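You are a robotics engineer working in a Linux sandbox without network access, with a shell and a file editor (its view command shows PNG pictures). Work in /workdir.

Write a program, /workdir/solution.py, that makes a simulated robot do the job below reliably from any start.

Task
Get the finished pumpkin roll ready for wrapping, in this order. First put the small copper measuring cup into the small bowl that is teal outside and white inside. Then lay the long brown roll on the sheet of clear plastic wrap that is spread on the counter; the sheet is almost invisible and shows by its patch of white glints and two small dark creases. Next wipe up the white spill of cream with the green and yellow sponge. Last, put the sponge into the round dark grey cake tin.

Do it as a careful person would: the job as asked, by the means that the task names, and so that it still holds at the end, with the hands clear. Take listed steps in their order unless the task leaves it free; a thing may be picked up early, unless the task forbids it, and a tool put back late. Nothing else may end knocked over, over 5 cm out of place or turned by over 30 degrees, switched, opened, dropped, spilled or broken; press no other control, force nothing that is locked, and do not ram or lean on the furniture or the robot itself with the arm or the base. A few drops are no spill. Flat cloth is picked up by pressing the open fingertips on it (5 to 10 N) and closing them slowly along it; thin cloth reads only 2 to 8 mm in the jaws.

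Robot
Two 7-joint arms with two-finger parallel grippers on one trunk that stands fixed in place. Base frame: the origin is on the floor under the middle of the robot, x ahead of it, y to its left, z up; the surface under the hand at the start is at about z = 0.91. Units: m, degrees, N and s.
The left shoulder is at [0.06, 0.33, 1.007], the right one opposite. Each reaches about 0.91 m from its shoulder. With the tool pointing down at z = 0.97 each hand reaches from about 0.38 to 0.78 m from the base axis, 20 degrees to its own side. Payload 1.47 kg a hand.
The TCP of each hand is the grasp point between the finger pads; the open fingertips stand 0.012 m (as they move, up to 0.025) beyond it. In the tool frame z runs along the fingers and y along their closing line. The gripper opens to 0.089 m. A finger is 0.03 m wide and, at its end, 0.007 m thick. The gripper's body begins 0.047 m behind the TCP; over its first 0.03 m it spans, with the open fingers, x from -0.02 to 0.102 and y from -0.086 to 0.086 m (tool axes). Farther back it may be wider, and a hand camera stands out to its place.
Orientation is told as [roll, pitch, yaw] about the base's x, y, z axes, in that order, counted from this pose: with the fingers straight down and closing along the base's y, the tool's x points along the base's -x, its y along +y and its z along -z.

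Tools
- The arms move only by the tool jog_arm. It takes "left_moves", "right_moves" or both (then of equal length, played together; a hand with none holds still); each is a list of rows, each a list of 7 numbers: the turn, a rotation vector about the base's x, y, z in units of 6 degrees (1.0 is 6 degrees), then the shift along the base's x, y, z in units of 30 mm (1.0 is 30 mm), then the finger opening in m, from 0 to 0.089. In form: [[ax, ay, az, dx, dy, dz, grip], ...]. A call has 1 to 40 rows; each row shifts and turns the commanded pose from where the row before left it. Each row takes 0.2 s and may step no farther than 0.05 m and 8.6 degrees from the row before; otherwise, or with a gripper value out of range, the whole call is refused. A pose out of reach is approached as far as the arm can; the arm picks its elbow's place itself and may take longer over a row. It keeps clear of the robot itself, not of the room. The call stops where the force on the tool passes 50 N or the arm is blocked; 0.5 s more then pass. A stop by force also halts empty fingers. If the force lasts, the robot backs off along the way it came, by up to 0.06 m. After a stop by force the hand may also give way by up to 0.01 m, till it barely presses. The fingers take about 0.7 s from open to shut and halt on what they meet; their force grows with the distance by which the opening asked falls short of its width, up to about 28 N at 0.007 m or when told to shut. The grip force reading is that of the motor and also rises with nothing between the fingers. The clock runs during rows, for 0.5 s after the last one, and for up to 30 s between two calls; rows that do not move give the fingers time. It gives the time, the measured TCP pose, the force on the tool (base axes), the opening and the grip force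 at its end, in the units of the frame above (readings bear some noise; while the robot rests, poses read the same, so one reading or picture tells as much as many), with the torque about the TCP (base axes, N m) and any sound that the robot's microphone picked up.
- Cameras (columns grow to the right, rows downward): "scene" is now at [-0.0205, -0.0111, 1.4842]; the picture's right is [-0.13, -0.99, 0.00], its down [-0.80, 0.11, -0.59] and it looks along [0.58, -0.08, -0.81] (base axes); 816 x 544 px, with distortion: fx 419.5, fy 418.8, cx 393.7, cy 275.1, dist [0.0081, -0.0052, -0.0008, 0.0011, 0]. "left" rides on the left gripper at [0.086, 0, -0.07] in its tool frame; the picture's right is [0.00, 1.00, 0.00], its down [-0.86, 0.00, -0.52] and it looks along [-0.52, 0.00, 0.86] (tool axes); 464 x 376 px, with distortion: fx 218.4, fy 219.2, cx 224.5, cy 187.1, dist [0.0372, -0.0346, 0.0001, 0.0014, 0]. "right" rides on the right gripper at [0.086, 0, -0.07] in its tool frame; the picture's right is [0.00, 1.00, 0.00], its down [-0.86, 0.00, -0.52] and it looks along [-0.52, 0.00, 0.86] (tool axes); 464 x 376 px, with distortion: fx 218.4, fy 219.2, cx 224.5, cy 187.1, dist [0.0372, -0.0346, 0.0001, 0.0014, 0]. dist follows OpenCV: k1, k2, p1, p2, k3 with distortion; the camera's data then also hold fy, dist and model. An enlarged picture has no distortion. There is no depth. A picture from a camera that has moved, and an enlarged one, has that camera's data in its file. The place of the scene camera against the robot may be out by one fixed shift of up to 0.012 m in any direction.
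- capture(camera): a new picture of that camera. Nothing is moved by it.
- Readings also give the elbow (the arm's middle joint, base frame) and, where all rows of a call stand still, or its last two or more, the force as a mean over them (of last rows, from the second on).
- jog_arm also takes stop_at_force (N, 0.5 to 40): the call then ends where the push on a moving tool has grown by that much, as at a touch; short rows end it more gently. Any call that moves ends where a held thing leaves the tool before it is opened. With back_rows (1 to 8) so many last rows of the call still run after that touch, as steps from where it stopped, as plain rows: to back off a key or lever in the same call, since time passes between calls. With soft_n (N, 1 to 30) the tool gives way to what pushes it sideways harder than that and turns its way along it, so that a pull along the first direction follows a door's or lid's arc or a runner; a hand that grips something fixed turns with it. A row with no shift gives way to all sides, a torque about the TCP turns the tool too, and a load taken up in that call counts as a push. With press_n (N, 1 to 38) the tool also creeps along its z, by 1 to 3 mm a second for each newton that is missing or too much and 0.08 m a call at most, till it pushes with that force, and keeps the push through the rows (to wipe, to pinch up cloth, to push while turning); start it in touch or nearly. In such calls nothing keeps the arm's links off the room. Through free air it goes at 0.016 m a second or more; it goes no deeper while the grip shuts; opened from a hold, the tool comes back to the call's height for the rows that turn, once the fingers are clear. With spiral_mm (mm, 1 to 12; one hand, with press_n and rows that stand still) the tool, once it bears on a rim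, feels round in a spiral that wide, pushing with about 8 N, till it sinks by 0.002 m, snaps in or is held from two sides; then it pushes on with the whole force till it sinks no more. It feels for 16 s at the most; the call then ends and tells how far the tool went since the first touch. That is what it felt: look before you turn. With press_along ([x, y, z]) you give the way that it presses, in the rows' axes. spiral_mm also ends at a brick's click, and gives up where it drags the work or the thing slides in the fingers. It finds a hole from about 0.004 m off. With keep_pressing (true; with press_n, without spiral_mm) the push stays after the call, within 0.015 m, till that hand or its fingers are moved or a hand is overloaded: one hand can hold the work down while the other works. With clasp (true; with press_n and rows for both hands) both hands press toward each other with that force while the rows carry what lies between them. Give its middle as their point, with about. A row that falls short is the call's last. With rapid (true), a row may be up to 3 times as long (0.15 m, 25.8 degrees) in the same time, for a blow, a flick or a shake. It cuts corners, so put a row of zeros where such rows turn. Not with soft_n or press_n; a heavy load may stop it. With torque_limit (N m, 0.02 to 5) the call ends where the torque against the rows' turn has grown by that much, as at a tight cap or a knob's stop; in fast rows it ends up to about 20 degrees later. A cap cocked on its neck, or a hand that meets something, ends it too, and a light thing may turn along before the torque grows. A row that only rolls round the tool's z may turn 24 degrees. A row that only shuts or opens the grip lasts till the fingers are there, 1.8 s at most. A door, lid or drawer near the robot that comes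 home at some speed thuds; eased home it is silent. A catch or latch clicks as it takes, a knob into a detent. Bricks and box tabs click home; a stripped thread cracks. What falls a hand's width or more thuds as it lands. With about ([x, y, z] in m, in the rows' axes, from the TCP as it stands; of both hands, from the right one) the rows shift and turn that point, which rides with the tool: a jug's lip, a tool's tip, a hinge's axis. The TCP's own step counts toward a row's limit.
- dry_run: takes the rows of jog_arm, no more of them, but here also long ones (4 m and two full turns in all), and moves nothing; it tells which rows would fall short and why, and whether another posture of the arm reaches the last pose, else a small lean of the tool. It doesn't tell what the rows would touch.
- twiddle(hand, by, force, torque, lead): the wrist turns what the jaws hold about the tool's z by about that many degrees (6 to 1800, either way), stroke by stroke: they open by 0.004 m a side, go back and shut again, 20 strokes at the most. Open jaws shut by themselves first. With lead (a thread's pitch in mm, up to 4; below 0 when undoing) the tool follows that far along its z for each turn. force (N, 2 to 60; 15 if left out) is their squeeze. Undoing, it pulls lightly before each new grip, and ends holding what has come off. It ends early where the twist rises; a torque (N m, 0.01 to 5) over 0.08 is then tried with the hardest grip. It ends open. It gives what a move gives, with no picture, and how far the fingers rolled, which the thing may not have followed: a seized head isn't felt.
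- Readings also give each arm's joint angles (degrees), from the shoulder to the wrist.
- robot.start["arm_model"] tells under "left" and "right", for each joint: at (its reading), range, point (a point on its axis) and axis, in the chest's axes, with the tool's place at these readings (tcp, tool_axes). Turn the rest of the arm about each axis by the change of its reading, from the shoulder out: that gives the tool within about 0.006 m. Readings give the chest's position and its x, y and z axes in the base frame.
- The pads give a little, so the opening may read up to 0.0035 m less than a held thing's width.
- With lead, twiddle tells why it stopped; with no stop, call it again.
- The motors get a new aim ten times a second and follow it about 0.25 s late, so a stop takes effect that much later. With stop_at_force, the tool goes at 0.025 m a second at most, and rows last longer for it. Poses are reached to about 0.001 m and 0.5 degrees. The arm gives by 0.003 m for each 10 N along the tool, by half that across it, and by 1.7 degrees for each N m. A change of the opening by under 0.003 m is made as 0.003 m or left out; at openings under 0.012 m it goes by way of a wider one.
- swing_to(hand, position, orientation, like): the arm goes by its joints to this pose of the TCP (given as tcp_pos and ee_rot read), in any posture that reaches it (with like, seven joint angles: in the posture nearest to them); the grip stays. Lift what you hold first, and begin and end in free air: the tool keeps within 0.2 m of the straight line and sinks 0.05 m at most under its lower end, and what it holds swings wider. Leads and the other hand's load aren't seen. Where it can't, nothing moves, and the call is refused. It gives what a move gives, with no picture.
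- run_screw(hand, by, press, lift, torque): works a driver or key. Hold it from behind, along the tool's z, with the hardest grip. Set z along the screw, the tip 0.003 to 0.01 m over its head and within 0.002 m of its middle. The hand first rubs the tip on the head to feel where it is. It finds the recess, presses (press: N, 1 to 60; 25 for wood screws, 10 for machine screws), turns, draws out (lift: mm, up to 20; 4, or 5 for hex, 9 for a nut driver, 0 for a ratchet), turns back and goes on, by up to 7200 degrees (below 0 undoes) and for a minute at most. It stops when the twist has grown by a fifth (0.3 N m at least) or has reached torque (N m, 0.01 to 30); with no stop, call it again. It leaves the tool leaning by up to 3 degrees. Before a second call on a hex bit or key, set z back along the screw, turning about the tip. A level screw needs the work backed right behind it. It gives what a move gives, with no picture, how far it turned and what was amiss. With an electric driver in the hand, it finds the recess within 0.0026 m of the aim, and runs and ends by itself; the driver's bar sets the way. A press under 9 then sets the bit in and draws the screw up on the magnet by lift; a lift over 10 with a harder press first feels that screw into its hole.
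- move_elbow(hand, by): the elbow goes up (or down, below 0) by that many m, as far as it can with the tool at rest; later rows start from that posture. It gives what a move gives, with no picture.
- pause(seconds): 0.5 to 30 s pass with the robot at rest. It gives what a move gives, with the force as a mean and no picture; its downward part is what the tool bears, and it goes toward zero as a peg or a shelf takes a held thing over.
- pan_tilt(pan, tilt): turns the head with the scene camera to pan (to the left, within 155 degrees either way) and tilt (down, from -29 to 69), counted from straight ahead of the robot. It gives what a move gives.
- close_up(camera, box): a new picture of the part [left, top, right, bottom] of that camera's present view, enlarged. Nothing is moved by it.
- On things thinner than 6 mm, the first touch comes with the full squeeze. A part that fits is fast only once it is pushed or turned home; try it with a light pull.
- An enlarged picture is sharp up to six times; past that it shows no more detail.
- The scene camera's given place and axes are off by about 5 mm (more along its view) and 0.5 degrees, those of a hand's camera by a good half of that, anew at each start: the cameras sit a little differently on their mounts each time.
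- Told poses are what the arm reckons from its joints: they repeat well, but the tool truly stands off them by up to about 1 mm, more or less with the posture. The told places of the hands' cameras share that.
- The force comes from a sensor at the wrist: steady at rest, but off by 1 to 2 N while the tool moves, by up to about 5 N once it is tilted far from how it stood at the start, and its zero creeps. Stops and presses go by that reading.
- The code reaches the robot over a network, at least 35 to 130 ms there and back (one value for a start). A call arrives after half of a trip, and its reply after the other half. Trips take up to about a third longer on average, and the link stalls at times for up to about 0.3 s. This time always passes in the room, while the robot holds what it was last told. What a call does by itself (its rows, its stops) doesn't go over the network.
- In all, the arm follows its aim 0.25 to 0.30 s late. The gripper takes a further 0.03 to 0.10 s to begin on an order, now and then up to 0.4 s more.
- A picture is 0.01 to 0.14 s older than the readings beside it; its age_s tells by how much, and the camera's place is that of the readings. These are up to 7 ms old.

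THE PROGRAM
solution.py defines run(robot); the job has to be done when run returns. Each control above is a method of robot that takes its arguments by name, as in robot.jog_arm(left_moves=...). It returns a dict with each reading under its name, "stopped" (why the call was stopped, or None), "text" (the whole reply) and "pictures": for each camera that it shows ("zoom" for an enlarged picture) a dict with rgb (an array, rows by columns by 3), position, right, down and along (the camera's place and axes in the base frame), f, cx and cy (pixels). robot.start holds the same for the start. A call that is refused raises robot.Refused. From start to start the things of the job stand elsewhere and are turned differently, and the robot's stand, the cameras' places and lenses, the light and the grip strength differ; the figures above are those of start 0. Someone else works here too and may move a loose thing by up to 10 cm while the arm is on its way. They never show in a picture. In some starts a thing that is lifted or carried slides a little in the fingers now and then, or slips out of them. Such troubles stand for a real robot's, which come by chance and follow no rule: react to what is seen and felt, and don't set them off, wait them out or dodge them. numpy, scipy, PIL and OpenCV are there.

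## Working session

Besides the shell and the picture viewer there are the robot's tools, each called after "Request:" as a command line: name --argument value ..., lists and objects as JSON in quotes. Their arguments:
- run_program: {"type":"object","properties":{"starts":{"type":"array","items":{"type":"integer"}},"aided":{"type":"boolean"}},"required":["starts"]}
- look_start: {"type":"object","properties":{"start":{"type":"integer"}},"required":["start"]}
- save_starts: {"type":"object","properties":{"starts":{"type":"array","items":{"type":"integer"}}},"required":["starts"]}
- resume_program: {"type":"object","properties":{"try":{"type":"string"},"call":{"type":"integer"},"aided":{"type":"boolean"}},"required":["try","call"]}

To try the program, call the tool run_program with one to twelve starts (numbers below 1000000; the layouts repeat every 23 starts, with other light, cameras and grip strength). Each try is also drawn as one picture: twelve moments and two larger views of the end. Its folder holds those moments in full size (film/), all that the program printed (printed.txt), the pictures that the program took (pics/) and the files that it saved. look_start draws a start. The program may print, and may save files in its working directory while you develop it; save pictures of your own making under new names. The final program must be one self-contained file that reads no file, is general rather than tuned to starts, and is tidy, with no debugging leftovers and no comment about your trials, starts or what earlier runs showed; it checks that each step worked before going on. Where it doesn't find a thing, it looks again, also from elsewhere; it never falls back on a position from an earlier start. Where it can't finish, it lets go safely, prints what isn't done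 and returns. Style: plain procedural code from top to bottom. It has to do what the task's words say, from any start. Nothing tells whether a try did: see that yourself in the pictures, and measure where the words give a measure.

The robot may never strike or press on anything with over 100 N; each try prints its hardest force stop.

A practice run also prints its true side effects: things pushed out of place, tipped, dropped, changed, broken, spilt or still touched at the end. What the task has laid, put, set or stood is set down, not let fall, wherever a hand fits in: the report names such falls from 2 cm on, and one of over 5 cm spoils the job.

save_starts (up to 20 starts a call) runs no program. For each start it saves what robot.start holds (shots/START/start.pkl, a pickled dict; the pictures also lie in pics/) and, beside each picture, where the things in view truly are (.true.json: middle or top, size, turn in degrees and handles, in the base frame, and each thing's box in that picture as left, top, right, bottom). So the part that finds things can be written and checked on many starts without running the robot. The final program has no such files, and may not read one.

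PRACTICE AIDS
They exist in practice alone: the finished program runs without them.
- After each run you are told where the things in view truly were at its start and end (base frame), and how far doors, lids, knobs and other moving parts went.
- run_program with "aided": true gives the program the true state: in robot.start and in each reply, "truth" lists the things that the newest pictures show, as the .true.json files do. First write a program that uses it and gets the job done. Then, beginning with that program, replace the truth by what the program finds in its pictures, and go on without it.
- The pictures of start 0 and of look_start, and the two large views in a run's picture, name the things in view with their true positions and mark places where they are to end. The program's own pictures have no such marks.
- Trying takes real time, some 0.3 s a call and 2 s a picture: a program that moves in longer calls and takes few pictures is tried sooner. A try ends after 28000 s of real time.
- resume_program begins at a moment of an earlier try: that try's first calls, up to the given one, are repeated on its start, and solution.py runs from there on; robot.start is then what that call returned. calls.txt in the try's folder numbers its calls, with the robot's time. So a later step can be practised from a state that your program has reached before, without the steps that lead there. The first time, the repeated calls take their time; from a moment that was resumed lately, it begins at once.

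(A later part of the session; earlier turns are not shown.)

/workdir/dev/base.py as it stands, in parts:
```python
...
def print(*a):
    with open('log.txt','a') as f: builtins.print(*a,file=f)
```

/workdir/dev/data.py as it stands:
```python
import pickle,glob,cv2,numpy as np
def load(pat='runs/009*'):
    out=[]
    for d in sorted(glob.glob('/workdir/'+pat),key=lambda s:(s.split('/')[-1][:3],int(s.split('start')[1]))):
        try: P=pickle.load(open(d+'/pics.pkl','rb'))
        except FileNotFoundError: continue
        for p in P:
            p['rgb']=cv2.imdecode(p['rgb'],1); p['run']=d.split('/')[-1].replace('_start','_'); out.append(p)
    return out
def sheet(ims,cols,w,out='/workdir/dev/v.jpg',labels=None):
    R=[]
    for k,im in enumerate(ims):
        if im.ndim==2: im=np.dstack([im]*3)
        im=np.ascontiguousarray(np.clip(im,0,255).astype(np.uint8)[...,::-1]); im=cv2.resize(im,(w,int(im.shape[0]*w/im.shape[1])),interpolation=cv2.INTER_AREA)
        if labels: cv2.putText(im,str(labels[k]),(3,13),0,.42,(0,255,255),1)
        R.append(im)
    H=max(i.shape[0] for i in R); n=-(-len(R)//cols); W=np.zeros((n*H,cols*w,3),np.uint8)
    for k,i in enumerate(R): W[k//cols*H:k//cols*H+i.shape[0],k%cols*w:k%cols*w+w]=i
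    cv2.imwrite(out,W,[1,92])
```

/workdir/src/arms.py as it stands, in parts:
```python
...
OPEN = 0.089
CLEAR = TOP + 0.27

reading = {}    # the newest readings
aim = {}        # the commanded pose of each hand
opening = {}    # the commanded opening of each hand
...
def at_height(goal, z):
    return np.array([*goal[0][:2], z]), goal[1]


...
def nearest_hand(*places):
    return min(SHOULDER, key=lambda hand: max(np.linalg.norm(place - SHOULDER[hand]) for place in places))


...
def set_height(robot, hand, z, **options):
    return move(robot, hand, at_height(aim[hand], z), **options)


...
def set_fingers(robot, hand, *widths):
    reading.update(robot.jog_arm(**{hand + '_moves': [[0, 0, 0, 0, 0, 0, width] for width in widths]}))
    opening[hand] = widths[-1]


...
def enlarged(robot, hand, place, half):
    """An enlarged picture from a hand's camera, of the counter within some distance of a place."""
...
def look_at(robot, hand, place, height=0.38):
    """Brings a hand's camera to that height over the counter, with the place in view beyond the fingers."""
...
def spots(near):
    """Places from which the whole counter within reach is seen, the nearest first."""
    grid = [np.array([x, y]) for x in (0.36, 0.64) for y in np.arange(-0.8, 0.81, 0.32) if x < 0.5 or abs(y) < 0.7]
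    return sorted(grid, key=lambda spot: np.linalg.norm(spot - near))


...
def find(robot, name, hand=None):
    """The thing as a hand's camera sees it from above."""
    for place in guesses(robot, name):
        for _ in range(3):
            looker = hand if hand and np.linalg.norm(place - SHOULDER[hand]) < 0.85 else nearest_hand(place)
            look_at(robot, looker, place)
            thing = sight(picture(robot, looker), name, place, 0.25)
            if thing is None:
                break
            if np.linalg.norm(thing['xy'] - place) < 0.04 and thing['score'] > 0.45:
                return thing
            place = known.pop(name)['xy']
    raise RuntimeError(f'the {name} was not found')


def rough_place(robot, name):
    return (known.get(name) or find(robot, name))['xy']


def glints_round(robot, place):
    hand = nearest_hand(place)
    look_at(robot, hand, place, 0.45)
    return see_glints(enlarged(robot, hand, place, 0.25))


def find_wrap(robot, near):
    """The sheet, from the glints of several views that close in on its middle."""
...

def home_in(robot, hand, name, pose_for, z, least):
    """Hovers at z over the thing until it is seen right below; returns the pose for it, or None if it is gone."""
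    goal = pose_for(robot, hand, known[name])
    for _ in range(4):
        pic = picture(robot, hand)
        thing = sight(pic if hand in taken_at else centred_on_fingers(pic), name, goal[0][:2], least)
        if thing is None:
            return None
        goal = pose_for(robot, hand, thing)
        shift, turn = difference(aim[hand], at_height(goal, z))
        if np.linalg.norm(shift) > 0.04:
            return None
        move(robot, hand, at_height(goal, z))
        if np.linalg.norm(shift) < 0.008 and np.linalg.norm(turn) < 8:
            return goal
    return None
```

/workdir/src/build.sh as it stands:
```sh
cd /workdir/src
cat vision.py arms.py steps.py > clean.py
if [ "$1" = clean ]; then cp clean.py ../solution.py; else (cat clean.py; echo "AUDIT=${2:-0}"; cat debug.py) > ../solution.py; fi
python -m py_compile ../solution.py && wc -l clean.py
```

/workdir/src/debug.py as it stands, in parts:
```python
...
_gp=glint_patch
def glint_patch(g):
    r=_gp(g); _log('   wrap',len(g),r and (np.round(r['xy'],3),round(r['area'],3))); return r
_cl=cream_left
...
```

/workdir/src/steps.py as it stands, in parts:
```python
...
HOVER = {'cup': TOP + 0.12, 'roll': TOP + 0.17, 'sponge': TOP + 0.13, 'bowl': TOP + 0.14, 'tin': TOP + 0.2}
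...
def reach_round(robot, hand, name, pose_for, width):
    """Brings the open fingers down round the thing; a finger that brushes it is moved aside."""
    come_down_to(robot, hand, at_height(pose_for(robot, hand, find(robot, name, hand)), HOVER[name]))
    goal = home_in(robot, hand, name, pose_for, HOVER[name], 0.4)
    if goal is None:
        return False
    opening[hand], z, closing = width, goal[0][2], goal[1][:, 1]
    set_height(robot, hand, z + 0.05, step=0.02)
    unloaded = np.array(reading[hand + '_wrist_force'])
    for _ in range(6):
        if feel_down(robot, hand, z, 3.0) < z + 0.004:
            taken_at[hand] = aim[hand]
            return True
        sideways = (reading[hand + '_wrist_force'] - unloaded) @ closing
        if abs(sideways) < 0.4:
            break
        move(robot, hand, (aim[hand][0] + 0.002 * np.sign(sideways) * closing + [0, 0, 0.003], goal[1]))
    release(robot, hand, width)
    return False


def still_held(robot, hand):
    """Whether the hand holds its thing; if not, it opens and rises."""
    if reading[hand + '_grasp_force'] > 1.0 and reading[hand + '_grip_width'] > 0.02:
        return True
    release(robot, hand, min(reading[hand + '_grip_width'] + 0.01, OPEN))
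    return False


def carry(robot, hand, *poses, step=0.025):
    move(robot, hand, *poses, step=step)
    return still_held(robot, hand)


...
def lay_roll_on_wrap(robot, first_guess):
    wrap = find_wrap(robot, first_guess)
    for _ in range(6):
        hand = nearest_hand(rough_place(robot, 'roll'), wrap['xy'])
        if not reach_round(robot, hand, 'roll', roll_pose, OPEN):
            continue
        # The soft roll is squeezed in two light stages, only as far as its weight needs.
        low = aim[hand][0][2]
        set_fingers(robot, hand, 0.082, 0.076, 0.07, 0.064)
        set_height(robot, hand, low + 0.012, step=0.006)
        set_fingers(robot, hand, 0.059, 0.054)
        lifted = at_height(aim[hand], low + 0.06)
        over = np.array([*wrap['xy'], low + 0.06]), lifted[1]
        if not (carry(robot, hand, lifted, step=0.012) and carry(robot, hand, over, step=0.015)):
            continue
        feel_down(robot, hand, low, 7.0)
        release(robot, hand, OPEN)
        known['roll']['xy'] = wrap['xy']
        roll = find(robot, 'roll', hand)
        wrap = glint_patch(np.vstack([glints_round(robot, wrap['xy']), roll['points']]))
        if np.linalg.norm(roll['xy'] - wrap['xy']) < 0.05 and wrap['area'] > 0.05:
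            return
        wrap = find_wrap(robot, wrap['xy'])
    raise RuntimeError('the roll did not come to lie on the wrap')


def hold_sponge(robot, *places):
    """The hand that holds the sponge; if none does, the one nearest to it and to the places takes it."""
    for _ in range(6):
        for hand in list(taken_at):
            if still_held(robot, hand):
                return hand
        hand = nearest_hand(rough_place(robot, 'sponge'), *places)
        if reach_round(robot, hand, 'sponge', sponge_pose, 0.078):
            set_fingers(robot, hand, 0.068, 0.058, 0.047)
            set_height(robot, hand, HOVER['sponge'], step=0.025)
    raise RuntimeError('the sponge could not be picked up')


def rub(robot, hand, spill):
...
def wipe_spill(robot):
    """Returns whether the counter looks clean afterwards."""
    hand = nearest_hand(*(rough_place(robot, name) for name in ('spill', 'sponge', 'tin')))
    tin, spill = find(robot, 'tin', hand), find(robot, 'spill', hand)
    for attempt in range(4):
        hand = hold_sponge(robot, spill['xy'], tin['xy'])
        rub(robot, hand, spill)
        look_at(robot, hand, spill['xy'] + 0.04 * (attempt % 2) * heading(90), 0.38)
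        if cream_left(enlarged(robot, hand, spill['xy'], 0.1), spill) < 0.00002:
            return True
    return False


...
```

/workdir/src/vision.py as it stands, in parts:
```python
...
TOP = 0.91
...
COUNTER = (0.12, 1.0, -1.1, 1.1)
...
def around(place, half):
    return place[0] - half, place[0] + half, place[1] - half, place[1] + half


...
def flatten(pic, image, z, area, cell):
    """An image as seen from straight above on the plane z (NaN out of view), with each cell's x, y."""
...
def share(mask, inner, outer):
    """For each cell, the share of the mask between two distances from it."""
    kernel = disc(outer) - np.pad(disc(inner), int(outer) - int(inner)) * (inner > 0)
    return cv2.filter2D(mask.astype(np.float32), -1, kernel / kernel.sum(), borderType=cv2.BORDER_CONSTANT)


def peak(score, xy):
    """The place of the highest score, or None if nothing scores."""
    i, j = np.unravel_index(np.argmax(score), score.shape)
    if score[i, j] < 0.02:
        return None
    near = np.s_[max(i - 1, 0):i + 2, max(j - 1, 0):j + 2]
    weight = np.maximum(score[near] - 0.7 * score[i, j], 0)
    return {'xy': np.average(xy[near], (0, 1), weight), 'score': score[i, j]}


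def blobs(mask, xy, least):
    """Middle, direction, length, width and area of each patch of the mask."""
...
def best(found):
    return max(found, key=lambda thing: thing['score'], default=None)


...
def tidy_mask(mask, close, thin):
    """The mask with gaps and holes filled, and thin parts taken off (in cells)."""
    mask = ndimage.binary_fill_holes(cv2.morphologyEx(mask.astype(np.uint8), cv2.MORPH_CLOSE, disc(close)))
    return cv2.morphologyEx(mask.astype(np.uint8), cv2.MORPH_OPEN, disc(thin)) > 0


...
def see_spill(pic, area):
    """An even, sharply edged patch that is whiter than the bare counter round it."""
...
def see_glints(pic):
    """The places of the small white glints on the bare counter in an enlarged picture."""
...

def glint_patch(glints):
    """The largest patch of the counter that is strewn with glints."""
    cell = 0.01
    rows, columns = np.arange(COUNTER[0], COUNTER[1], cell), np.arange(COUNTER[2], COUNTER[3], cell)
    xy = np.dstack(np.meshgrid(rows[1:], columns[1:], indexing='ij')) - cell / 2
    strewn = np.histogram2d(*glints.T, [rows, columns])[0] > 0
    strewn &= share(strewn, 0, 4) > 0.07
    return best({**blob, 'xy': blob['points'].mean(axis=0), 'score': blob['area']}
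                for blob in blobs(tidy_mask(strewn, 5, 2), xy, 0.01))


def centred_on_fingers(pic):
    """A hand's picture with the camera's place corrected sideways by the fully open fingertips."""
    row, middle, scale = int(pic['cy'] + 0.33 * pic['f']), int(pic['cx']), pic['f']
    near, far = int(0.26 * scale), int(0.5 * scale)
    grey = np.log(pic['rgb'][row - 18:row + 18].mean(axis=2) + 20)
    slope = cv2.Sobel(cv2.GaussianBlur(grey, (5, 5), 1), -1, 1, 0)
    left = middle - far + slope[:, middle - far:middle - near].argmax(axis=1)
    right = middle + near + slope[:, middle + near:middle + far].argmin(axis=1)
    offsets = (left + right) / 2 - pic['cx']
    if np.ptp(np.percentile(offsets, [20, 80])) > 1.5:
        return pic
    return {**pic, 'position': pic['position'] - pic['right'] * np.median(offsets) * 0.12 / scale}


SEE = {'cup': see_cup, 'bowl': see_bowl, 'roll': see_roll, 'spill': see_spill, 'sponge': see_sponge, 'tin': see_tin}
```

```bash
cd /workdir/src; python - <<'E'
import re
v=open('vision.py').read()
old=v[v.index('def glint_patch'):v.index('def centred_on_fingers')]
new='''def glint_patch(glints, covered):
    """The largest patch of the counter that is thickly strewn with glints; covered points count as part of it."""
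    cell = 0.005
    edges = np.arange(COUNTER[0], COUNTER[1], cell), np.arange(COUNTER[2], COUNTER[3], cell)
    xy = np.dstack(np.meshgrid(edges[0][1:], edges[1][1:], indexing='ij')) - cell / 2
    density = share(np.histogram2d(*glints.T, edges)[0] > 0, 0, 9)
    strewn = (density > max(0.2 * density.max(), 0.02)) | (np.histogram2d(*covered.T, edges)[0] > 0)
    return best({**blob, 'xy': blob['points'].mean(axis=0), 'score': blob['area']}
                for blob in blobs(tidy_mask(strewn, 10, 8), xy, 0.01))


'''
v=v.replace(old,new)
v=v.replace("""    weight = np.maximum(score[near] - 0.7 * score[i, j], 0)
    return {'xy': np.average(xy[near], (0, 1), weight), 'score': score[i, j]}""","""    weight = np.maximum(score[near] - 0.7 * score[i, j], 0)
    return {'xy': np.average(xy[near].reshape(-1, 2), 0, weight.ravel()), 'score': score[i, j]}""")
open('vision.py','w').write(v)
a=open('arms.py').read()
old=a[a.index('def glints_round'):a.index('def home_in')]
new='''def find_wrap(robot, near, covered):
    """The sheet, from the glints of several views that close in on its middle."""
    for place in (near, *spots(near)):
        glints = NO_POINTS
        for view in range(4):
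            hand = nearest_hand(place)
            look_at(robot, hand, place, 0.45 - 0.03 * (view % 2))
            glints = np.vstack([glints, see_glints(enlarged(robot, hand, place, 0.25))])
            patch = glint_patch(glints, covered)
            if patch is None:
                break
            if view and np.linalg.norm(patch['xy'] - place) < 0.03 and patch['area'] > 0.07:
                return patch
            place = patch['xy']
    raise RuntimeError('the plastic wrap was not found')


'''
a=a.replace(old,new)
a=a.replace("CLEAR = TOP + 0.27\n","CLEAR = TOP + 0.27\nNO_POINTS = np.zeros((0, 2))\nSURE = {'cup': 0.45, 'bowl': 0.5, 'roll': 0.45, 'spill': 0.68, 'sponge': 0.45, 'tin': 0.56}\n")
a=a.replace("thing['score'] > 0.45:","thing['score'] > SURE[name]:")
open('arms.py','w').write(a)
s=open('steps.py').read()
s=s.replace("wrap = find_wrap(robot, first_guess)","wrap = find_wrap(robot, first_guess, NO_POINTS)")
s=s.replace("""        wrap = glint_patch(np.vstack([glints_round(robot, wrap['xy']), roll['points']]))
        if np.linalg.norm(roll['xy'] - wrap['xy']) < 0.05 and wrap['area'] > 0.05:
            return
        wrap = find_wrap(robot, wrap['xy'])
""","""        wrap = find_wrap(robot, wrap['xy'], roll['points'])
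        if np.linalg.norm(roll['xy'] - wrap['xy']) < 0.05:
            return
""")
s=s.replace("""    for _ in range(6):
        for hand in list(taken_at):
            if still_held(robot, hand):
                return hand
        hand = nearest_hand(rough_place(robot, 'sponge'), *places)
        if reach_round(robot, hand, 'sponge', sponge_pose, 0.078):
            set_fingers(robot, hand, 0.068, 0.058, 0.047)
            set_height(robot, hand, HOVER['sponge'], step=0.025)
""","""    for hand in list(taken_at):
        if still_held(robot, hand):
            return hand
    for _ in range(6):
        hand = nearest_hand(rough_place(robot, 'sponge'), *places)
        if reach_round(robot, hand, 'sponge', sponge_pose, 0.078):
            set_fingers(robot, hand, 0.068, 0.058, 0.047)
            if carry(robot, hand, at_height(aim[hand], HOVER['sponge'])):
                return hand
""")
s=s.replace("< 0.00002:","< 0.00005:")
open('steps.py','w').write(s)
d=open('debug.py').read()
d=d.replace("def glint_patch(g):\n    r=_gp(g);","def glint_patch(g,c):\n    r=_gp(g,c);")
open('debug.py','w').write(d)
E
sh build.sh dev
cd ../dev; cat > t7.py <<'E'
from ev import *
import collections
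D=collections.defaultdict(list)
for p in load(sys.argv[1]):
    if p['tag']=='find':
        for name,area in p.get('want',[])[:1]:
            r=V.SEE[name](p,area); D[name].append(round(float(r['score']),2) if r else 0)
for k,v in D.items(): print(k,sorted(v))
E
python t7.py 'runs/014*'
```

```text
807 clean.py
bowl [0.85, 0.86, 0.87, 0.87, 0.89, 0.9, 0.9, 0.91, 0.92, 0.92, 0.93, 0.94, 0.94, 0.94]
cup [0.54, 0.65, 0.68, 0.7, 0.73, 0.74, 0.78]
roll [0.76, 0.76, 0.8, 0.81, 0.81, 0.81, 0.81, 0.82, 0.82, 0.83, 0.83, 0.83, 0.84]
tin [0.63, 0.65, 0.69, 0.71, 0.72, 0.72, 0.89, 0.92, 0.94, 0.95, 0.96, 0.96, 0.96, 0.96, 0.96, 0.97, 0.97, 0.97]
spill [0.82, 0.83, 0.88, 0.88, 0.88, 0.9]
sponge [0.82, 0.85, 0.85, 0.89, 0.89, 0.94]
```

```bash
cd /workdir/src; sed -i "s/'tin': 0.56}/'tin': 0.5}/; s/'cup': 0.45, 'bowl'/'cup': 0.42, 'bowl'/" arms.py; sh build.sh dev
```

```text
807 clean.py
```

Request:
run_program --starts '[47,49,50,52,53,54,55,57,58,59,62,64]' --aided true

```text
start 47: the program ran to its end; ended at 171 s after 129 calls; force stops 0; side effects: none; picture: runs/015_start47/film.png
truly, at the start (base frame, m): copper measuring cup middle [0.433, -0.484, 0.925], turned -7.0 degrees; cereal bowl middle [0.68, -0.27, 0.944], turned -90.0 degrees; pumpkin roll middle [0.38, -0.161, 0.946]; plastic wrap sheet middle [0.425, -0.396, 0.91], its own corners [[0.245, -0.245, 0.91], [0.312, -0.495, 0.91], [0.605, -0.545, 0.91], [0.536, -0.327, 0.91]], 96% lying open; sponge middle [0.28, 0.093, 0.926]; cake tin middle [0.309, 0.329, 0.947], turned -20.0 degrees; tap lever middle [0.545, -0.093, 0.967], turned to 0.0 degrees (shut 0.0, open 55.0)
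truly, at the end (base frame, m): copper measuring cup middle [0.692, -0.267, 0.933], turned 22.0 degrees; cereal bowl middle [0.68, -0.27, 0.944], turned -90.0 degrees; pumpkin roll middle [0.434, -0.406, 0.946]; plastic wrap sheet middle [0.425, -0.396, 0.91], its own corners [[0.245, -0.245, 0.91], [0.312, -0.495, 0.91], [0.605, -0.545, 0.91], [0.536, -0.327, 0.91]], 96% lying open; sponge middle [0.308, 0.332, 0.93]; cake tin middle [0.309, 0.329, 0.947], turned -20.0 degrees
truly, parts that move: tap lever turns from 0 (shut) to 55 (open) degrees: 0 at the start, 0 to 0 on the way, 0 at the end
All four steps are done.

start 49: the program ran to its end; ended at 160 s after 129 calls; force stops 0; side effects: none; picture: runs/015_start49/film.png
truly, at the start (base frame, m): copper measuring cup middle [0.543, -0.252, 0.925], turned 80.0 degrees; cereal bowl middle [0.68, -0.22, 0.944], turned -90.0 degrees; pumpkin roll middle [0.38, -0.111, 0.946]; plastic wrap sheet middle [0.425, -0.346, 0.91], its own corners [[0.245, -0.195, 0.91], [0.312, -0.445, 0.91], [0.605, -0.495, 0.91], [0.536, -0.277, 0.91]], 96% lying open; sponge middle [0.373, 0.162, 0.926]; cake tin middle [0.361, 0.364, 0.947], turned 19.0 degrees; tap lever middle [0.545, -0.043, 0.967], turned to 0.0 degrees (shut 0.0, open 55.0)
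truly, at the end (base frame, m): copper measuring cup middle [0.688, -0.212, 0.933], turned 37.0 degrees; cereal bowl middle [0.68, -0.22, 0.944], turned -90.0 degrees; pumpkin roll middle [0.444, -0.346, 0.946]; plastic wrap sheet middle [0.425, -0.346, 0.91], its own corners [[0.245, -0.195, 0.91], [0.312, -0.445, 0.91], [0.605, -0.495, 0.91], [0.538, -0.273, 0.91]], 96% lying open; sponge middle [0.357, 0.365, 0.93]; cake tin middle [0.361, 0.364, 0.947], turned 19.0 degrees
truly, parts that move: tap lever turns from 0 (shut) to 55 (open) degrees: 0 at the start, 0 to 0 on the way, 0 at the end
All four steps are done.

start 50: the program ran to its end; ended at 157 s after 127 calls; force stops 0; side effects: none; picture: runs/015_start50/film.png
truly, at the start (base frame, m): copper measuring cup middle [0.511, -0.33, 0.925], turned 21.0 degrees; cereal bowl middle [0.7, -0.421, 0.944], turned 76.0 degrees; pumpkin roll middle [0.38, -0.161, 0.946]; plastic wrap sheet middle [0.425, -0.396, 0.91], its own corners [[0.245, -0.245, 0.91], [0.312, -0.495, 0.91], [0.605, -0.545, 0.91], [0.536, -0.327, 0.91]], 96% lying open; sponge middle [0.259, 0.232, 0.926]; cake tin middle [0.449, 0.375, 0.947], turned 12.0 degrees; tap lever middle [0.545, -0.093, 0.967], turned to 0.0 degrees (shut 0.0, open 55.0)
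truly, at the end (base frame, m): copper measuring cup middle [0.708, -0.417, 0.933], turned 14.0 degrees; cereal bowl middle [0.7, -0.421, 0.944], turned 76.0 degrees; pumpkin roll middle [0.432, -0.395, 0.945]; plastic wrap sheet middle [0.425, -0.396, 0.91], its own corners [[0.245, -0.245, 0.91], [0.312, -0.495, 0.91], [0.605, -0.545, 0.91], [0.536, -0.327, 0.91]], 96% lying open; sponge middle [0.439, 0.374, 0.93]; cake tin middle [0.449, 0.375, 0.947], turned 12.0 degrees
truly, parts that move: tap lever turns from 0 (shut) to 55 (open) degrees: 0 at the start, 0 to 0 on the way, 0 at the end
All four steps are done.

start 52: the program ran to its end; ended at 167 s after 125 calls; force stops 0; side effects: none; picture: runs/015_start52/film.png
truly, at the start (base frame, m): copper measuring cup middle [0.512, -0.468, 0.925], turned 105.0 degrees; cereal bowl middle [0.68, -0.22, 0.944], turned -90.0 degrees; pumpkin roll middle [0.38, -0.111, 0.946]; plastic wrap sheet middle [0.425, -0.346, 0.91], its own corners [[0.245, -0.195, 0.91], [0.312, -0.445, 0.91], [0.605, -0.495, 0.91], [0.536, -0.277, 0.91]], 96% lying open; sponge middle [0.267, 0.228, 0.926]; cake tin middle [0.46, 0.392, 0.947], turned 166.0 degrees; tap lever middle [0.545, -0.043, 0.967], turned to 0.0 degrees (shut 0.0, open 55.0)
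truly, at the end (base frame, m): copper measuring cup middle [0.671, -0.217, 0.933], turned 166.0 degrees; cereal bowl middle [0.68, -0.22, 0.944], turned -90.0 degrees; pumpkin roll middle [0.439, -0.361, 0.946]; plastic wrap sheet middle [0.425, -0.346, 0.91], its own corners [[0.245, -0.195, 0.91], [0.312, -0.445, 0.91], [0.605, -0.495, 0.91], [0.536, -0.277, 0.91]], 96% lying open; sponge middle [0.451, 0.388, 0.93]; cake tin middle [0.46, 0.392, 0.947], turned 166.0 degrees
truly, parts that move: tap lever turns from 0 (shut) to 55 (open) degrees: 0 at the start, 0 to 0 on the way, 0 at the end
All four steps are done.

start 53: the program ran to its end; ended at 167 s after 129 calls; force stops 0; side effects: none; picture: runs/015_start53/film.png
truly, at the start (base frame, m): copper measuring cup middle [0.448, -0.394, 0.925], turned -36.0 degrees; cereal bowl middle [0.657, -0.142, 0.944], turned 71.0 degrees; pumpkin roll middle [0.38, -0.161, 0.946]; plastic wrap sheet middle [0.425, -0.396, 0.91], its own corners [[0.245, -0.245, 0.91], [0.312, -0.495, 0.91], [0.605, -0.545, 0.91], [0.536, -0.327, 0.91]], 96% lying open; sponge middle [0.264, 0.171, 0.926]; cake tin middle [0.495, 0.302, 0.947], turned 160.0 degrees; tap lever middle [0.545, -0.093, 0.967], turned to 0.0 degrees (shut 0.0, open 55.0)
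truly, at the end (base frame, m): copper measuring cup middle [0.669, -0.145, 0.933], turned -9.0 degrees; cereal bowl middle [0.657, -0.142, 0.944], turned 71.0 degrees; pumpkin roll middle [0.443, -0.4, 0.946]; plastic wrap sheet middle [0.425, -0.396, 0.91], its own corners [[0.245, -0.245, 0.91], [0.312, -0.495, 0.91], [0.605, -0.545, 0.91], [0.536, -0.327, 0.91]], 96% lying open; sponge middle [0.487, 0.302, 0.93]; cake tin middle [0.495, 0.302, 0.947], turned 160.0 degrees
truly, parts that move: tap lever turns from 0 (shut) to 55 (open) degrees: 0 at the start, 0 to 0 on the way, 0 at the end
All four steps are done.

start 54: the program ran to its end; ended at 163 s after 128 calls; force stops 0; side effects: none; picture: runs/015_start54/film.png
truly, at the start (base frame, m): copper measuring cup middle [0.328, -0.314, 0.925], turned -165.0 degrees; cereal bowl middle [0.665, -0.098, 0.944], turned -83.0 degrees; pumpkin roll middle [0.38, -0.111, 0.946]; plastic wrap sheet middle [0.425, -0.346, 0.91], its own corners [[0.245, -0.195, 0.91], [0.312, -0.445, 0.91], [0.605, -0.495, 0.91], [0.536, -0.277, 0.91]], 96% lying open; sponge middle [0.255, 0.155, 0.926]; cake tin middle [0.448, 0.418, 0.947], turned -86.0 degrees; tap lever middle [0.545, -0.043, 0.967], turned to 0.0 degrees (shut 0.0, open 55.0)
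truly, at the end (base frame, m): copper measuring cup middle [0.657, -0.096, 0.933], turned -147.0 degrees; cereal bowl middle [0.665, -0.098, 0.944], turned -83.0 degrees; pumpkin roll middle [0.413, -0.339, 0.945]; plastic wrap sheet middle [0.425, -0.346, 0.91], its own corners [[0.245, -0.195, 0.91], [0.312, -0.445, 0.91], [0.605, -0.495, 0.91], [0.536, -0.277, 0.91]], 96% lying open; sponge middle [0.436, 0.418, 0.93]; cake tin middle [0.448, 0.418, 0.947], turned -86.0 degrees
truly, parts that move: tap lever turns from 0 (shut) to 55 (open) degrees: 0 at the start, 0 to 0 on the way, 0 at the end
All four steps are done.

start 55: the program ran to its end; ended at 157 s after 128 calls; force stops 0; side effects: none; picture: runs/015_start55/film.png
truly, at the start (base frame, m): copper measuring cup middle [0.549, -0.528, 0.925], turned 158.0 degrees; cereal bowl middle [0.689, -0.156, 0.944], turned 178.0 degrees; pumpkin roll middle [0.38, -0.161, 0.946]; plastic wrap sheet middle [0.425, -0.396, 0.91], its own corners [[0.245, -0.245, 0.91], [0.312, -0.495, 0.91], [0.605, -0.545, 0.91], [0.536, -0.327, 0.91]], 96% lying open; sponge middle [0.294, 0.193, 0.926]; cake tin middle [0.499, 0.216, 0.947], turned -78.0 degrees; tap lever middle [0.545, -0.093, 0.967], turned to 0.0 degrees (shut 0.0, open 55.0)
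truly, at the end (base frame, m): copper measuring cup middle [0.681, -0.16, 0.933], turned -165.0 degrees; cereal bowl middle [0.689, -0.156, 0.944], turned 178.0 degrees; pumpkin roll middle [0.44, -0.412, 0.946]; plastic wrap sheet middle [0.425, -0.396, 0.91], its own corners [[0.245, -0.245, 0.91], [0.312, -0.495, 0.91], [0.604, -0.545, 0.91], [0.536, -0.327, 0.91]], 96% lying open; sponge middle [0.488, 0.22, 0.93]; cake tin middle [0.499, 0.216, 0.947], turned -78.0 degrees
truly, parts that move: tap lever turns from 0 (shut) to 55 (open) degrees: 0 at the start, 0 to 0 on the way, 0 at the end
All four steps are done.

start 57: the program ran to its end; ended at 159 s after 130 calls; force stops 0; side effects: none; picture: runs/015_start57/film.png
truly, at the start (base frame, m): copper measuring cup middle [0.485, -0.498, 0.925], turned 42.0 degrees; cereal bowl middle [0.704, -0.42, 0.944], turned 13.0 degrees; pumpkin roll middle [0.38, -0.161, 0.946]; plastic wrap sheet middle [0.425, -0.396, 0.91], its own corners [[0.245, -0.245, 0.91], [0.312, -0.495, 0.91], [0.605, -0.545, 0.91], [0.536, -0.327, 0.91]], 96% lying open; sponge middle [0.297, 0.192, 0.926]; cake tin middle [0.508, 0.198, 0.947], turned 105.0 degrees; tap lever middle [0.545, -0.093, 0.967], turned to 0.0 degrees (shut 0.0, open 55.0)
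truly, at the end (base frame, m): copper measuring cup middle [0.721, -0.419, 0.933], turned 18.0 degrees; cereal bowl middle [0.704, -0.42, 0.944], turned 13.0 degrees; pumpkin roll middle [0.454, -0.4, 0.945]; plastic wrap sheet middle [0.425, -0.396, 0.91], its own corners [[0.245, -0.245, 0.91], [0.312, -0.495, 0.91], [0.605, -0.545, 0.91], [0.536, -0.327, 0.91]], 96% lying open; sponge middle [0.497, 0.199, 0.93]; cake tin middle [0.508, 0.198, 0.947], turned 105.0 degrees
truly, parts that move: tap lever turns from 0 (shut) to 55 (open) degrees: 0 at the start, 0 to 0 on the way, 0 at the end
All four steps are done.

start 58: the program ran to its end; ended at 174 s after 143 calls; force stops 0; side effects: none; picture: runs/015_start58/film.png
truly, at the start (base frame, m): copper measuring cup middle [0.405, -0.532, 0.925], turned 21.0 degrees; cereal bowl middle [0.68, -0.27, 0.944], turned -90.0 degrees; pumpkin roll middle [0.38, -0.161, 0.946]; plastic wrap sheet middle [0.425, -0.396, 0.91], its own corners [[0.245, -0.245, 0.91], [0.312, -0.495, 0.91], [0.605, -0.545, 0.91], [0.536, -0.327, 0.91]], 96% lying open; sponge middle [0.445, 0.083, 0.926]; cake tin middle [0.433, 0.357, 0.947], turned 116.0 degrees; tap lever middle [0.545, -0.093, 0.967], turned to 0.0 degrees (shut 0.0, open 55.0)
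truly, at the end (base frame, m): copper measuring cup middle [0.688, -0.263, 0.933], turned 36.0 degrees; cereal bowl middle [0.68, -0.27, 0.944], turned -90.0 degrees; pumpkin roll middle [0.424, -0.409, 0.946]; plastic wrap sheet middle [0.425, -0.396, 0.91], its own corners [[0.245, -0.245, 0.91], [0.312, -0.495, 0.91], [0.605, -0.545, 0.91], [0.536, -0.327, 0.91]], 96% lying open; sponge middle [0.423, 0.359, 0.93]; cake tin middle [0.433, 0.357, 0.947], turned 116.0 degrees
truly, parts that move: tap lever turns from 0 (shut) to 55 (open) degrees: 0 at the start, 0 to 0 on the way, 0 at the end
All four steps are done.

start 59: the program ran to its end; ended at 157 s after 129 calls; force stops 0; side effects: none; picture: runs/015_start59/film.png
truly, at the start (base frame, m): copper measuring cup middle [0.534, -0.395, 0.925], turned -178.0 degrees; cereal bowl middle [0.68, -0.17, 0.944], turned -90.0 degrees; pumpkin roll middle [0.38, -0.061, 0.946]; plastic wrap sheet middle [0.425, -0.296, 0.91], its own corners [[0.245, -0.145, 0.91], [0.312, -0.395, 0.91], [0.605, -0.445, 0.91], [0.536, -0.227, 0.91]], 96% lying open; sponge middle [0.249, 0.318, 0.926]; cake tin middle [0.47, 0.27, 0.947], turned -90.0 degrees; tap lever middle [0.545, 0.007, 0.967], turned to 0.0 degrees (shut 0.0, open 55.0)
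truly, at the end (base frame, m): copper measuring cup middle [0.678, -0.173, 0.933], turned -157.0 degrees; cereal bowl middle [0.68, -0.17, 0.944], turned -90.0 degrees; pumpkin roll middle [0.44, -0.302, 0.946]; plastic wrap sheet middle [0.425, -0.296, 0.91], its own corners [[0.245, -0.145, 0.91], [0.312, -0.395, 0.91], [0.605, -0.445, 0.91], [0.536, -0.227, 0.91]], 96% lying open; sponge middle [0.463, 0.273, 0.93]; cake tin middle [0.47, 0.27, 0.947], turned -90.0 degrees
truly, parts that move: tap lever turns from 0 (shut) to 55 (open) degrees: 0 at the start, 0 to 0 on the way, 0 at the end
All four steps are done.

start 62: the program ran to its end; ended at 175 s after 145 calls; force stops 0; side effects: none; picture: runs/015_start62/film.png
truly, at the start (base frame, m): copper measuring cup middle [0.338, -0.417, 0.925], turned -64.0 degrees; cereal bowl middle [0.68, -0.17, 0.944], turned -90.0 degrees; pumpkin roll middle [0.38, -0.061, 0.946]; plastic wrap sheet middle [0.425, -0.296, 0.91], its own corners [[0.245, -0.145, 0.91], [0.312, -0.395, 0.91], [0.605, -0.445, 0.91], [0.536, -0.227, 0.91]], 96% lying open; sponge middle [0.261, 0.229, 0.926]; cake tin middle [0.493, 0.336, 0.947], turned 112.0 degrees; tap lever middle [0.545, 0.007, 0.967], turned to 0.0 degrees (shut 0.0, open 55.0)
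truly, at the end (base frame, m): copper measuring cup middle [0.684, -0.168, 0.933], turned -11.0 degrees; cereal bowl middle [0.68, -0.17, 0.944], turned -90.0 degrees; pumpkin roll middle [0.41, -0.3, 0.946]; plastic wrap sheet middle [0.425, -0.296, 0.91], its own corners [[0.245, -0.145, 0.91], [0.312, -0.395, 0.91], [0.605, -0.445, 0.91], [0.536, -0.227, 0.91]], 96% lying open; sponge middle [0.48, 0.332, 0.93]; cake tin middle [0.493, 0.336, 0.947], turned 112.0 degrees
truly, parts that move: tap lever turns from 0 (shut) to 55 (open) degrees: 0 at the start, 0 to 0 on the way, 0 at the end
All four steps are done.

start 64: the program ran to its end; ended at 179 s after 149 calls; force stops 0; side effects: none; picture: runs/015_start64/film.png
truly, at the start (base frame, m): copper measuring cup middle [0.402, -0.451, 0.925], turned -179.0 degrees; cereal bowl middle [0.667, -0.089, 0.944], turned 22.0 degrees; pumpkin roll middle [0.38, -0.111, 0.946]; plastic wrap sheet middle [0.425, -0.346, 0.91], its own corners [[0.245, -0.195, 0.91], [0.312, -0.445, 0.91], [0.605, -0.495, 0.91], [0.536, -0.277, 0.91]], 96% lying open; sponge middle [0.247, 0.297, 0.926]; cake tin middle [0.475, 0.331, 0.947], turned -83.0 degrees; tap lever middle [0.545, -0.043, 0.967], turned to 0.0 degrees (shut 0.0, open 55.0)
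truly, at the end (base frame, m): copper measuring cup middle [0.663, -0.094, 0.933], turned -137.0 degrees; cereal bowl middle [0.667, -0.089, 0.944], turned 22.0 degrees; pumpkin roll middle [0.431, -0.348, 0.945]; plastic wrap sheet middle [0.425, -0.346, 0.91], its own corners [[0.245, -0.195, 0.91], [0.312, -0.445, 0.91], [0.605, -0.495, 0.91], [0.536, -0.277, 0.91]], 96% lying open; sponge middle [0.467, 0.332, 0.93]; cake tin middle [0.475, 0.331, 0.947], turned -83.0 degrees
truly, parts that move: tap lever turns from 0 (shut) to 55 (open) degrees: 0 at the start, 0 to 0 on the way, 0 at the end
All four steps are done.
```

```bash
cd /workdir; cat > dev/brief.sh <<'E'
for d in /workdir/runs/$1; do echo "--- $(basename $d) $(cat $d/printed.txt | tr '\n' ' ')"; grep -E "TRUTH|STOP|dry|cream|sound" $d/log.txt | grep -vE "TRUTH pumpkin.*0.94[0-9]\] -> .*0.94[0-9]\] $|cream cm2 0.0$" | python3 -c "
import sys,re
n={}
for l in sys.stdin:
    if 'feel_down' in l and 'changed by' in l:
        z=float(re.search(r', ([\d.]+)\] \[',l).group(1)); w=float(re.search(r' w ([\d.]+)',l).group(1)); print('  td z%.3f w%.3f'%(z,w),end='')
    else: print('\n',l.strip()[:170],end='')
print()"; done
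E
sh dev/brief.sh '015*'; grep -h "   wrap" runs/015_start57/log.txt runs/015_start49/log.txt; cd dev; python t7.py 'runs/015*'
```

```text
--- 015_start47 All four steps are done. 
  td z0.953 w0.056  td z0.959 w0.089  td z0.953 w0.089  td z0.960 w0.056  td z0.949 w0.048  td z0.953 w0.048
--- 015_start49 All four steps are done. 
  td z0.952 w0.056  td z0.956 w0.089  td z0.950 w0.089  td z0.962 w0.055  td z0.948 w0.048  td z0.953 w0.048
--- 015_start50 All four steps are done. 
  td z0.953 w0.056  td z0.954 w0.089  td z0.962 w0.056  td z0.948 w0.049  td z0.953 w0.049
--- 015_start52 All four steps are done. 
  td z0.954 w0.055  td z0.964 w0.055  td z0.949 w0.049  td z0.954 w0.049
--- 015_start53 All four steps are done. 
  td z0.954 w0.055  td z0.957 w0.089  td z0.951 w0.089  td z0.961 w0.056  td z0.949 w0.048  td z0.954 w0.048
--- 015_start54 All four steps are done. 
  td z0.953 w0.056  td z0.974 w0.054  td z0.949 w0.048  td z0.954 w0.048
--- 015_start55 All four steps are done. 
  td z0.953 w0.055  td z0.963 w0.056  td z0.950 w0.049  td z0.954 w0.049
--- 015_start57 All four steps are done. 
  td z0.962 w0.055
 TRUTH copper measuring cup [0.72, -0.419, 0.937] -> [0.721, -0.419, 0.933] 0  td z0.957 w0.089  td z0.964 w0.056  td z0.948 w0.049  td z0.953 w0.049
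--- 015_start58 All four steps are done. 
  td z0.952 w0.056  td z0.957 w0.089  td z0.950 w0.089  td z0.962 w0.055  td z0.949 w0.048  td z0.953 w0.048
--- 015_start59 All four steps are done. 
  td z0.952 w0.057  td z0.959 w0.089  td z0.955 w0.089  td z0.962 w0.055  td z0.949 w0.048  td z0.953 w0.048
--- 015_start62 All four steps are done. 
  td z0.950 w0.053  td z0.960 w0.089  td z0.955 w0.089  td z0.950 w0.089  td z0.963 w0.055  td z0.948 w0.048  td z0.953 w0.048
--- 015_start64 All four steps are done. 
  td z0.953 w0.056  td z0.960 w0.089  td z0.955 w0.089  td z0.948 w0.089  td z0.958 w0.089  td z0.952 w0.089  td z0.962 w0.055  td z0.949 w0.048  td z0.953 w0.048
   wrap 598 (array([ 0.451, -0.4  ]), np.float64(0.094))
   wrap 1296 (array([ 0.449, -0.402]), np.float64(0.089))
   wrap 655 (array([ 0.436, -0.399]), np.float64(0.092))
   wrap 1360 (array([ 0.436, -0.399]), np.float64(0.106))
   wrap 1156 (array([ 0.454, -0.343]), np.float64(0.111))
   wrap 2178 (array([ 0.444, -0.348]), np.float64(0.115))
   wrap 1042 (array([ 0.438, -0.351]), np.float64(0.122))
   wrap 2022 (array([ 0.436, -0.348]), np.float64(0.121))
bowl [0.89, 0.89, 0.9, 0.9, 0.91, 0.91, 0.92, 0.92, 0.92, 0.92, 0.92, 0.93, 0.93, 0.93, 0.93, 0.94, 0.94, 0.94, 0.94, 0.94, 0.94, 0.94, 0.95, 0.95]
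cup [0.65, 0.68, 0.71, 0.71, 0.73, 0.73, 0.75, 0.75, 0.75, 0.77, 0.77, 0.77]
roll [0.79, 0.8, 0.8, 0.8, 0.8, 0.8, 0.8, 0.81, 0.81, 0.81, 0.81, 0.81, 0.81, 0.82, 0.82, 0.82, 0.83, 0.83, 0.83, 0.83, 0.83, 0.84, 0.84, 0.84, 0.84, 0.84, 0.85]
tin [0.64, 0.68, 0.69, 0.69, 0.7, 0.7, 0.71, 0.71, 0.71, 0.72, 0.73, 0.81, 0.87, 0.91, 0.93, 0.93, 0.95, 0.95, 0.95, 0.95, 0.95, 0.95, 0.95, 0.96, 0.96, 0.96, 0.96, 0.96, 0.97, 0.97, 0.97, 0.97, 0.98, 0.98, 0.98, 0.98]
spill [0.85, 0.86, 0.86, 0.87, 0.87, 0.87, 0.88, 0.89, 0.89, 0.9, 0.93, 0.93]
sponge [0.84, 0.86, 0.86, 0.86, 0.87, 0.87, 0.87, 0.88, 0.88, 0.89, 0.9, 0.9]
```

```bash
cd /workdir/dev; cat > ends.py <<'E'
import sys,glob,cv2,numpy as np
from data import sheet
ims=[];lab=[]
for d in sorted(glob.glob('/workdir/runs/'+sys.argv[1]),key=lambda s:(s.split('/')[-1][:3],int(s.split('start')[1]))):
    f=sorted(glob.glob(d+'/film/*.png'))[-1]
    ims.append(cv2.imread(f)[...,::-1]); lab.append(d.split('/')[-1])
print(ims[0].shape)
sheet(ims,3,620,labels=lab)
E
python ends.py '015*'
```

```text
(400, 640, 3)
```

View /workdir/dev/v.jpg

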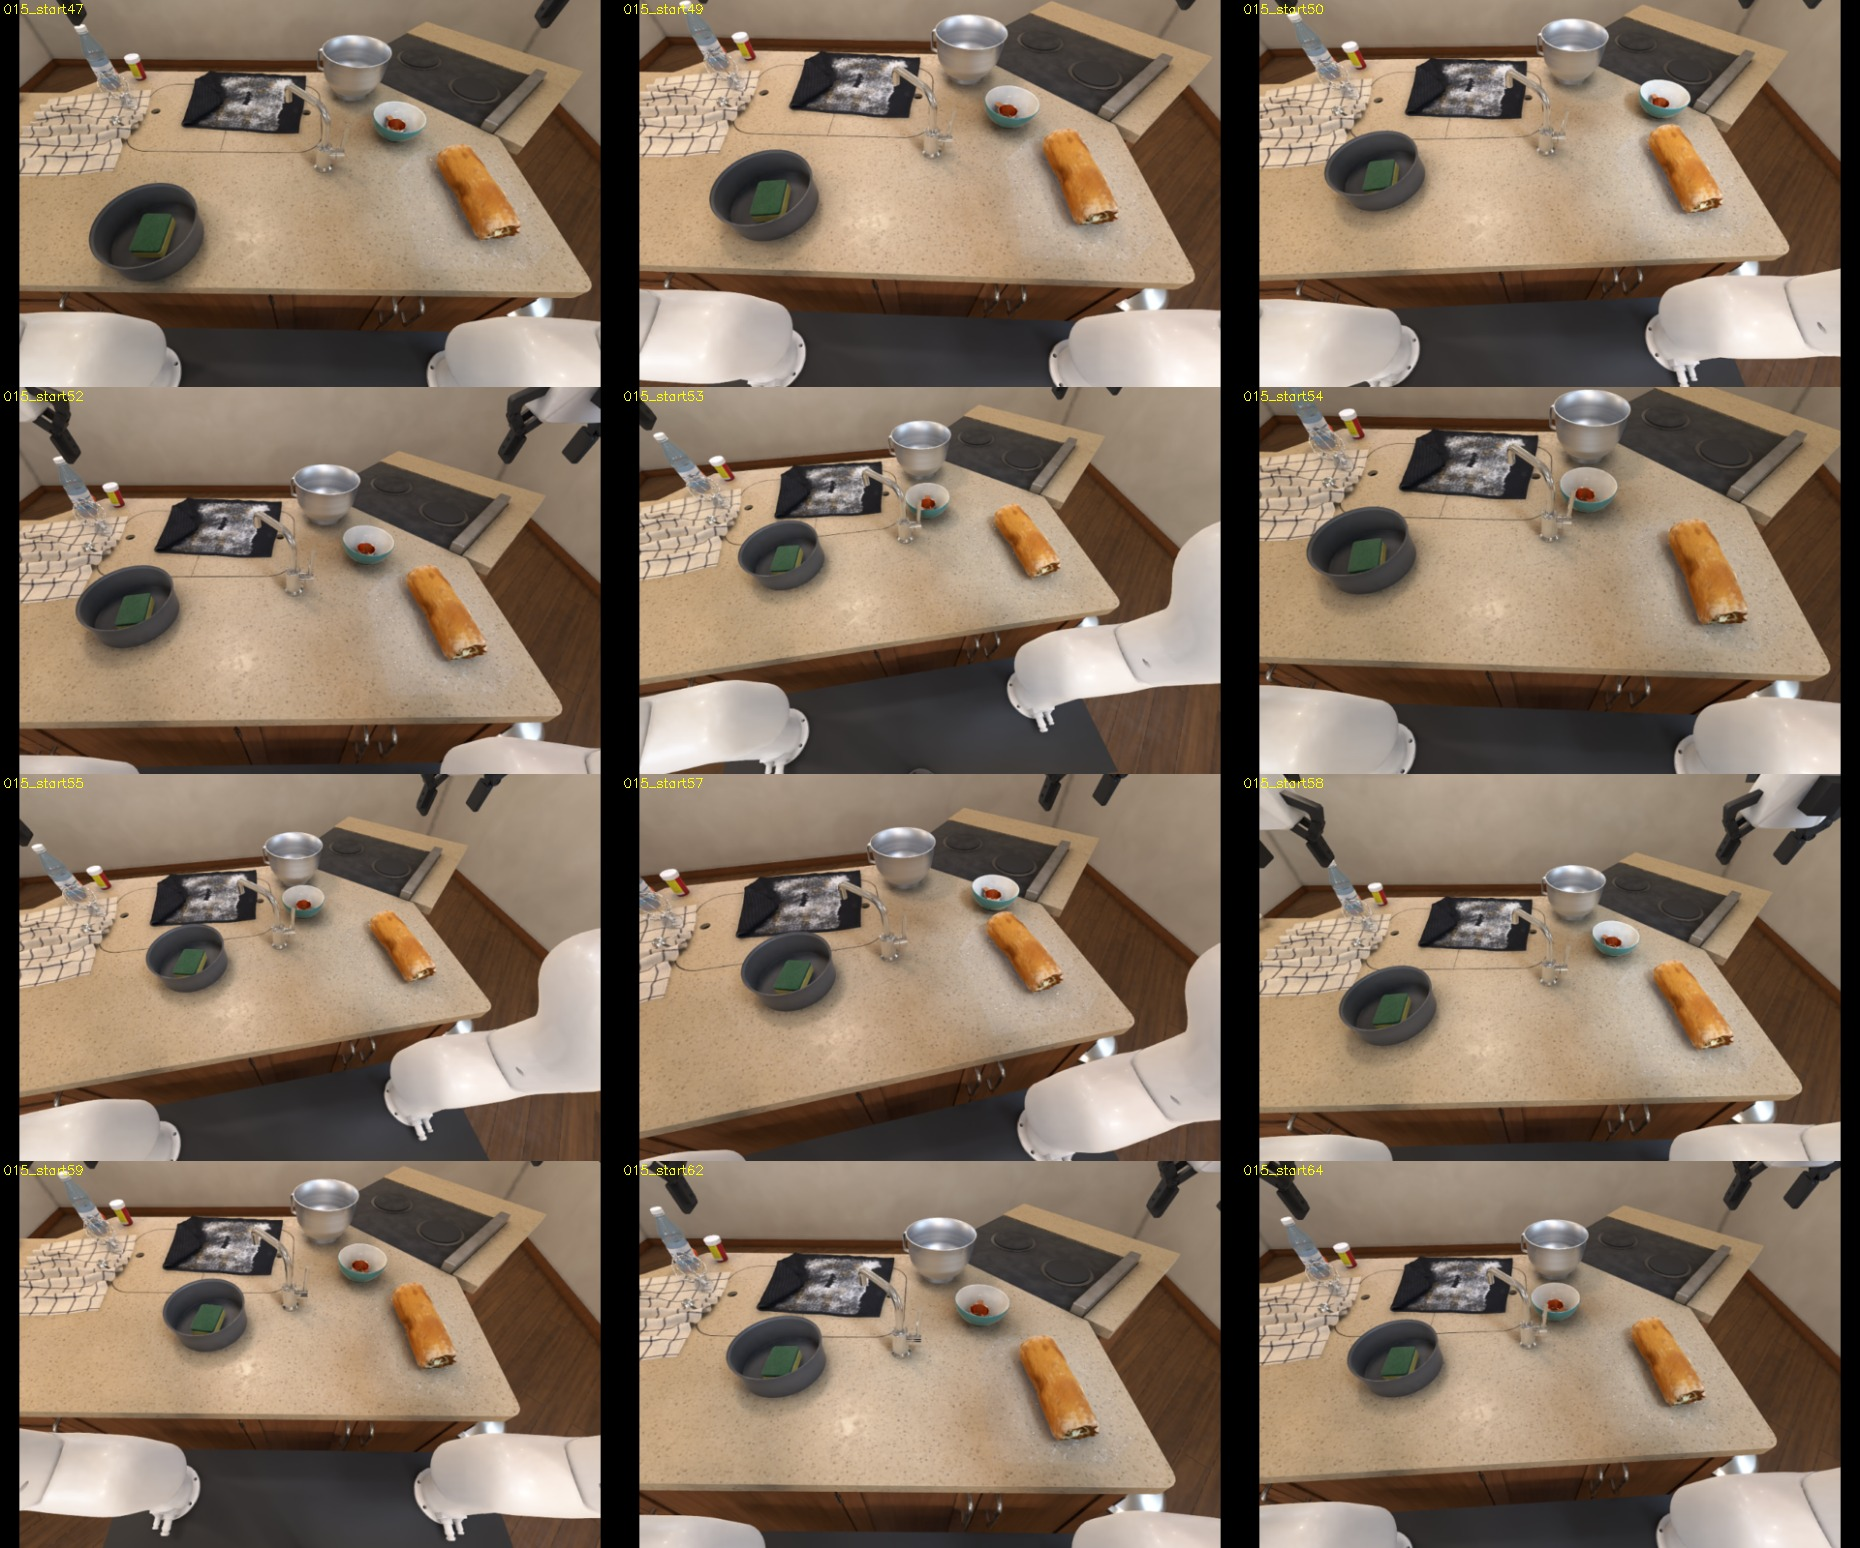

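```bash
cd /workdir/dev; cat > t8.py <<'E'
from ev import *
P=[p for p in load(sys.argv[1]) if 'wipe' in p['ctx']]
ims=[];lab=[]
for run in list(dict.fromkeys(p['run'] for p in P))[int(sys.argv[2]):][:6]:
    Q=[p for p in P if p['run']==run]
    a=[p for p in Q if p.get('want') and p['want'][0][0]=='spill'][-1]; s=V.see_spill(a,a['want'][0][1])
    for p in (a,[p for p in Q if p['zoom']][-1]):
        f,_=V.flatten(p,p['rgb'].astype(np.float32),V.TOP,V.around(s['xy'],.12),.0008)
        ims.append(np.nan_to_num(f)[::-1,::-1]); lab.append(run)
sheet(ims,6,300,labels=lab)
E
python t8.py 'runs/015*' 3
```

```text
(no output)
```

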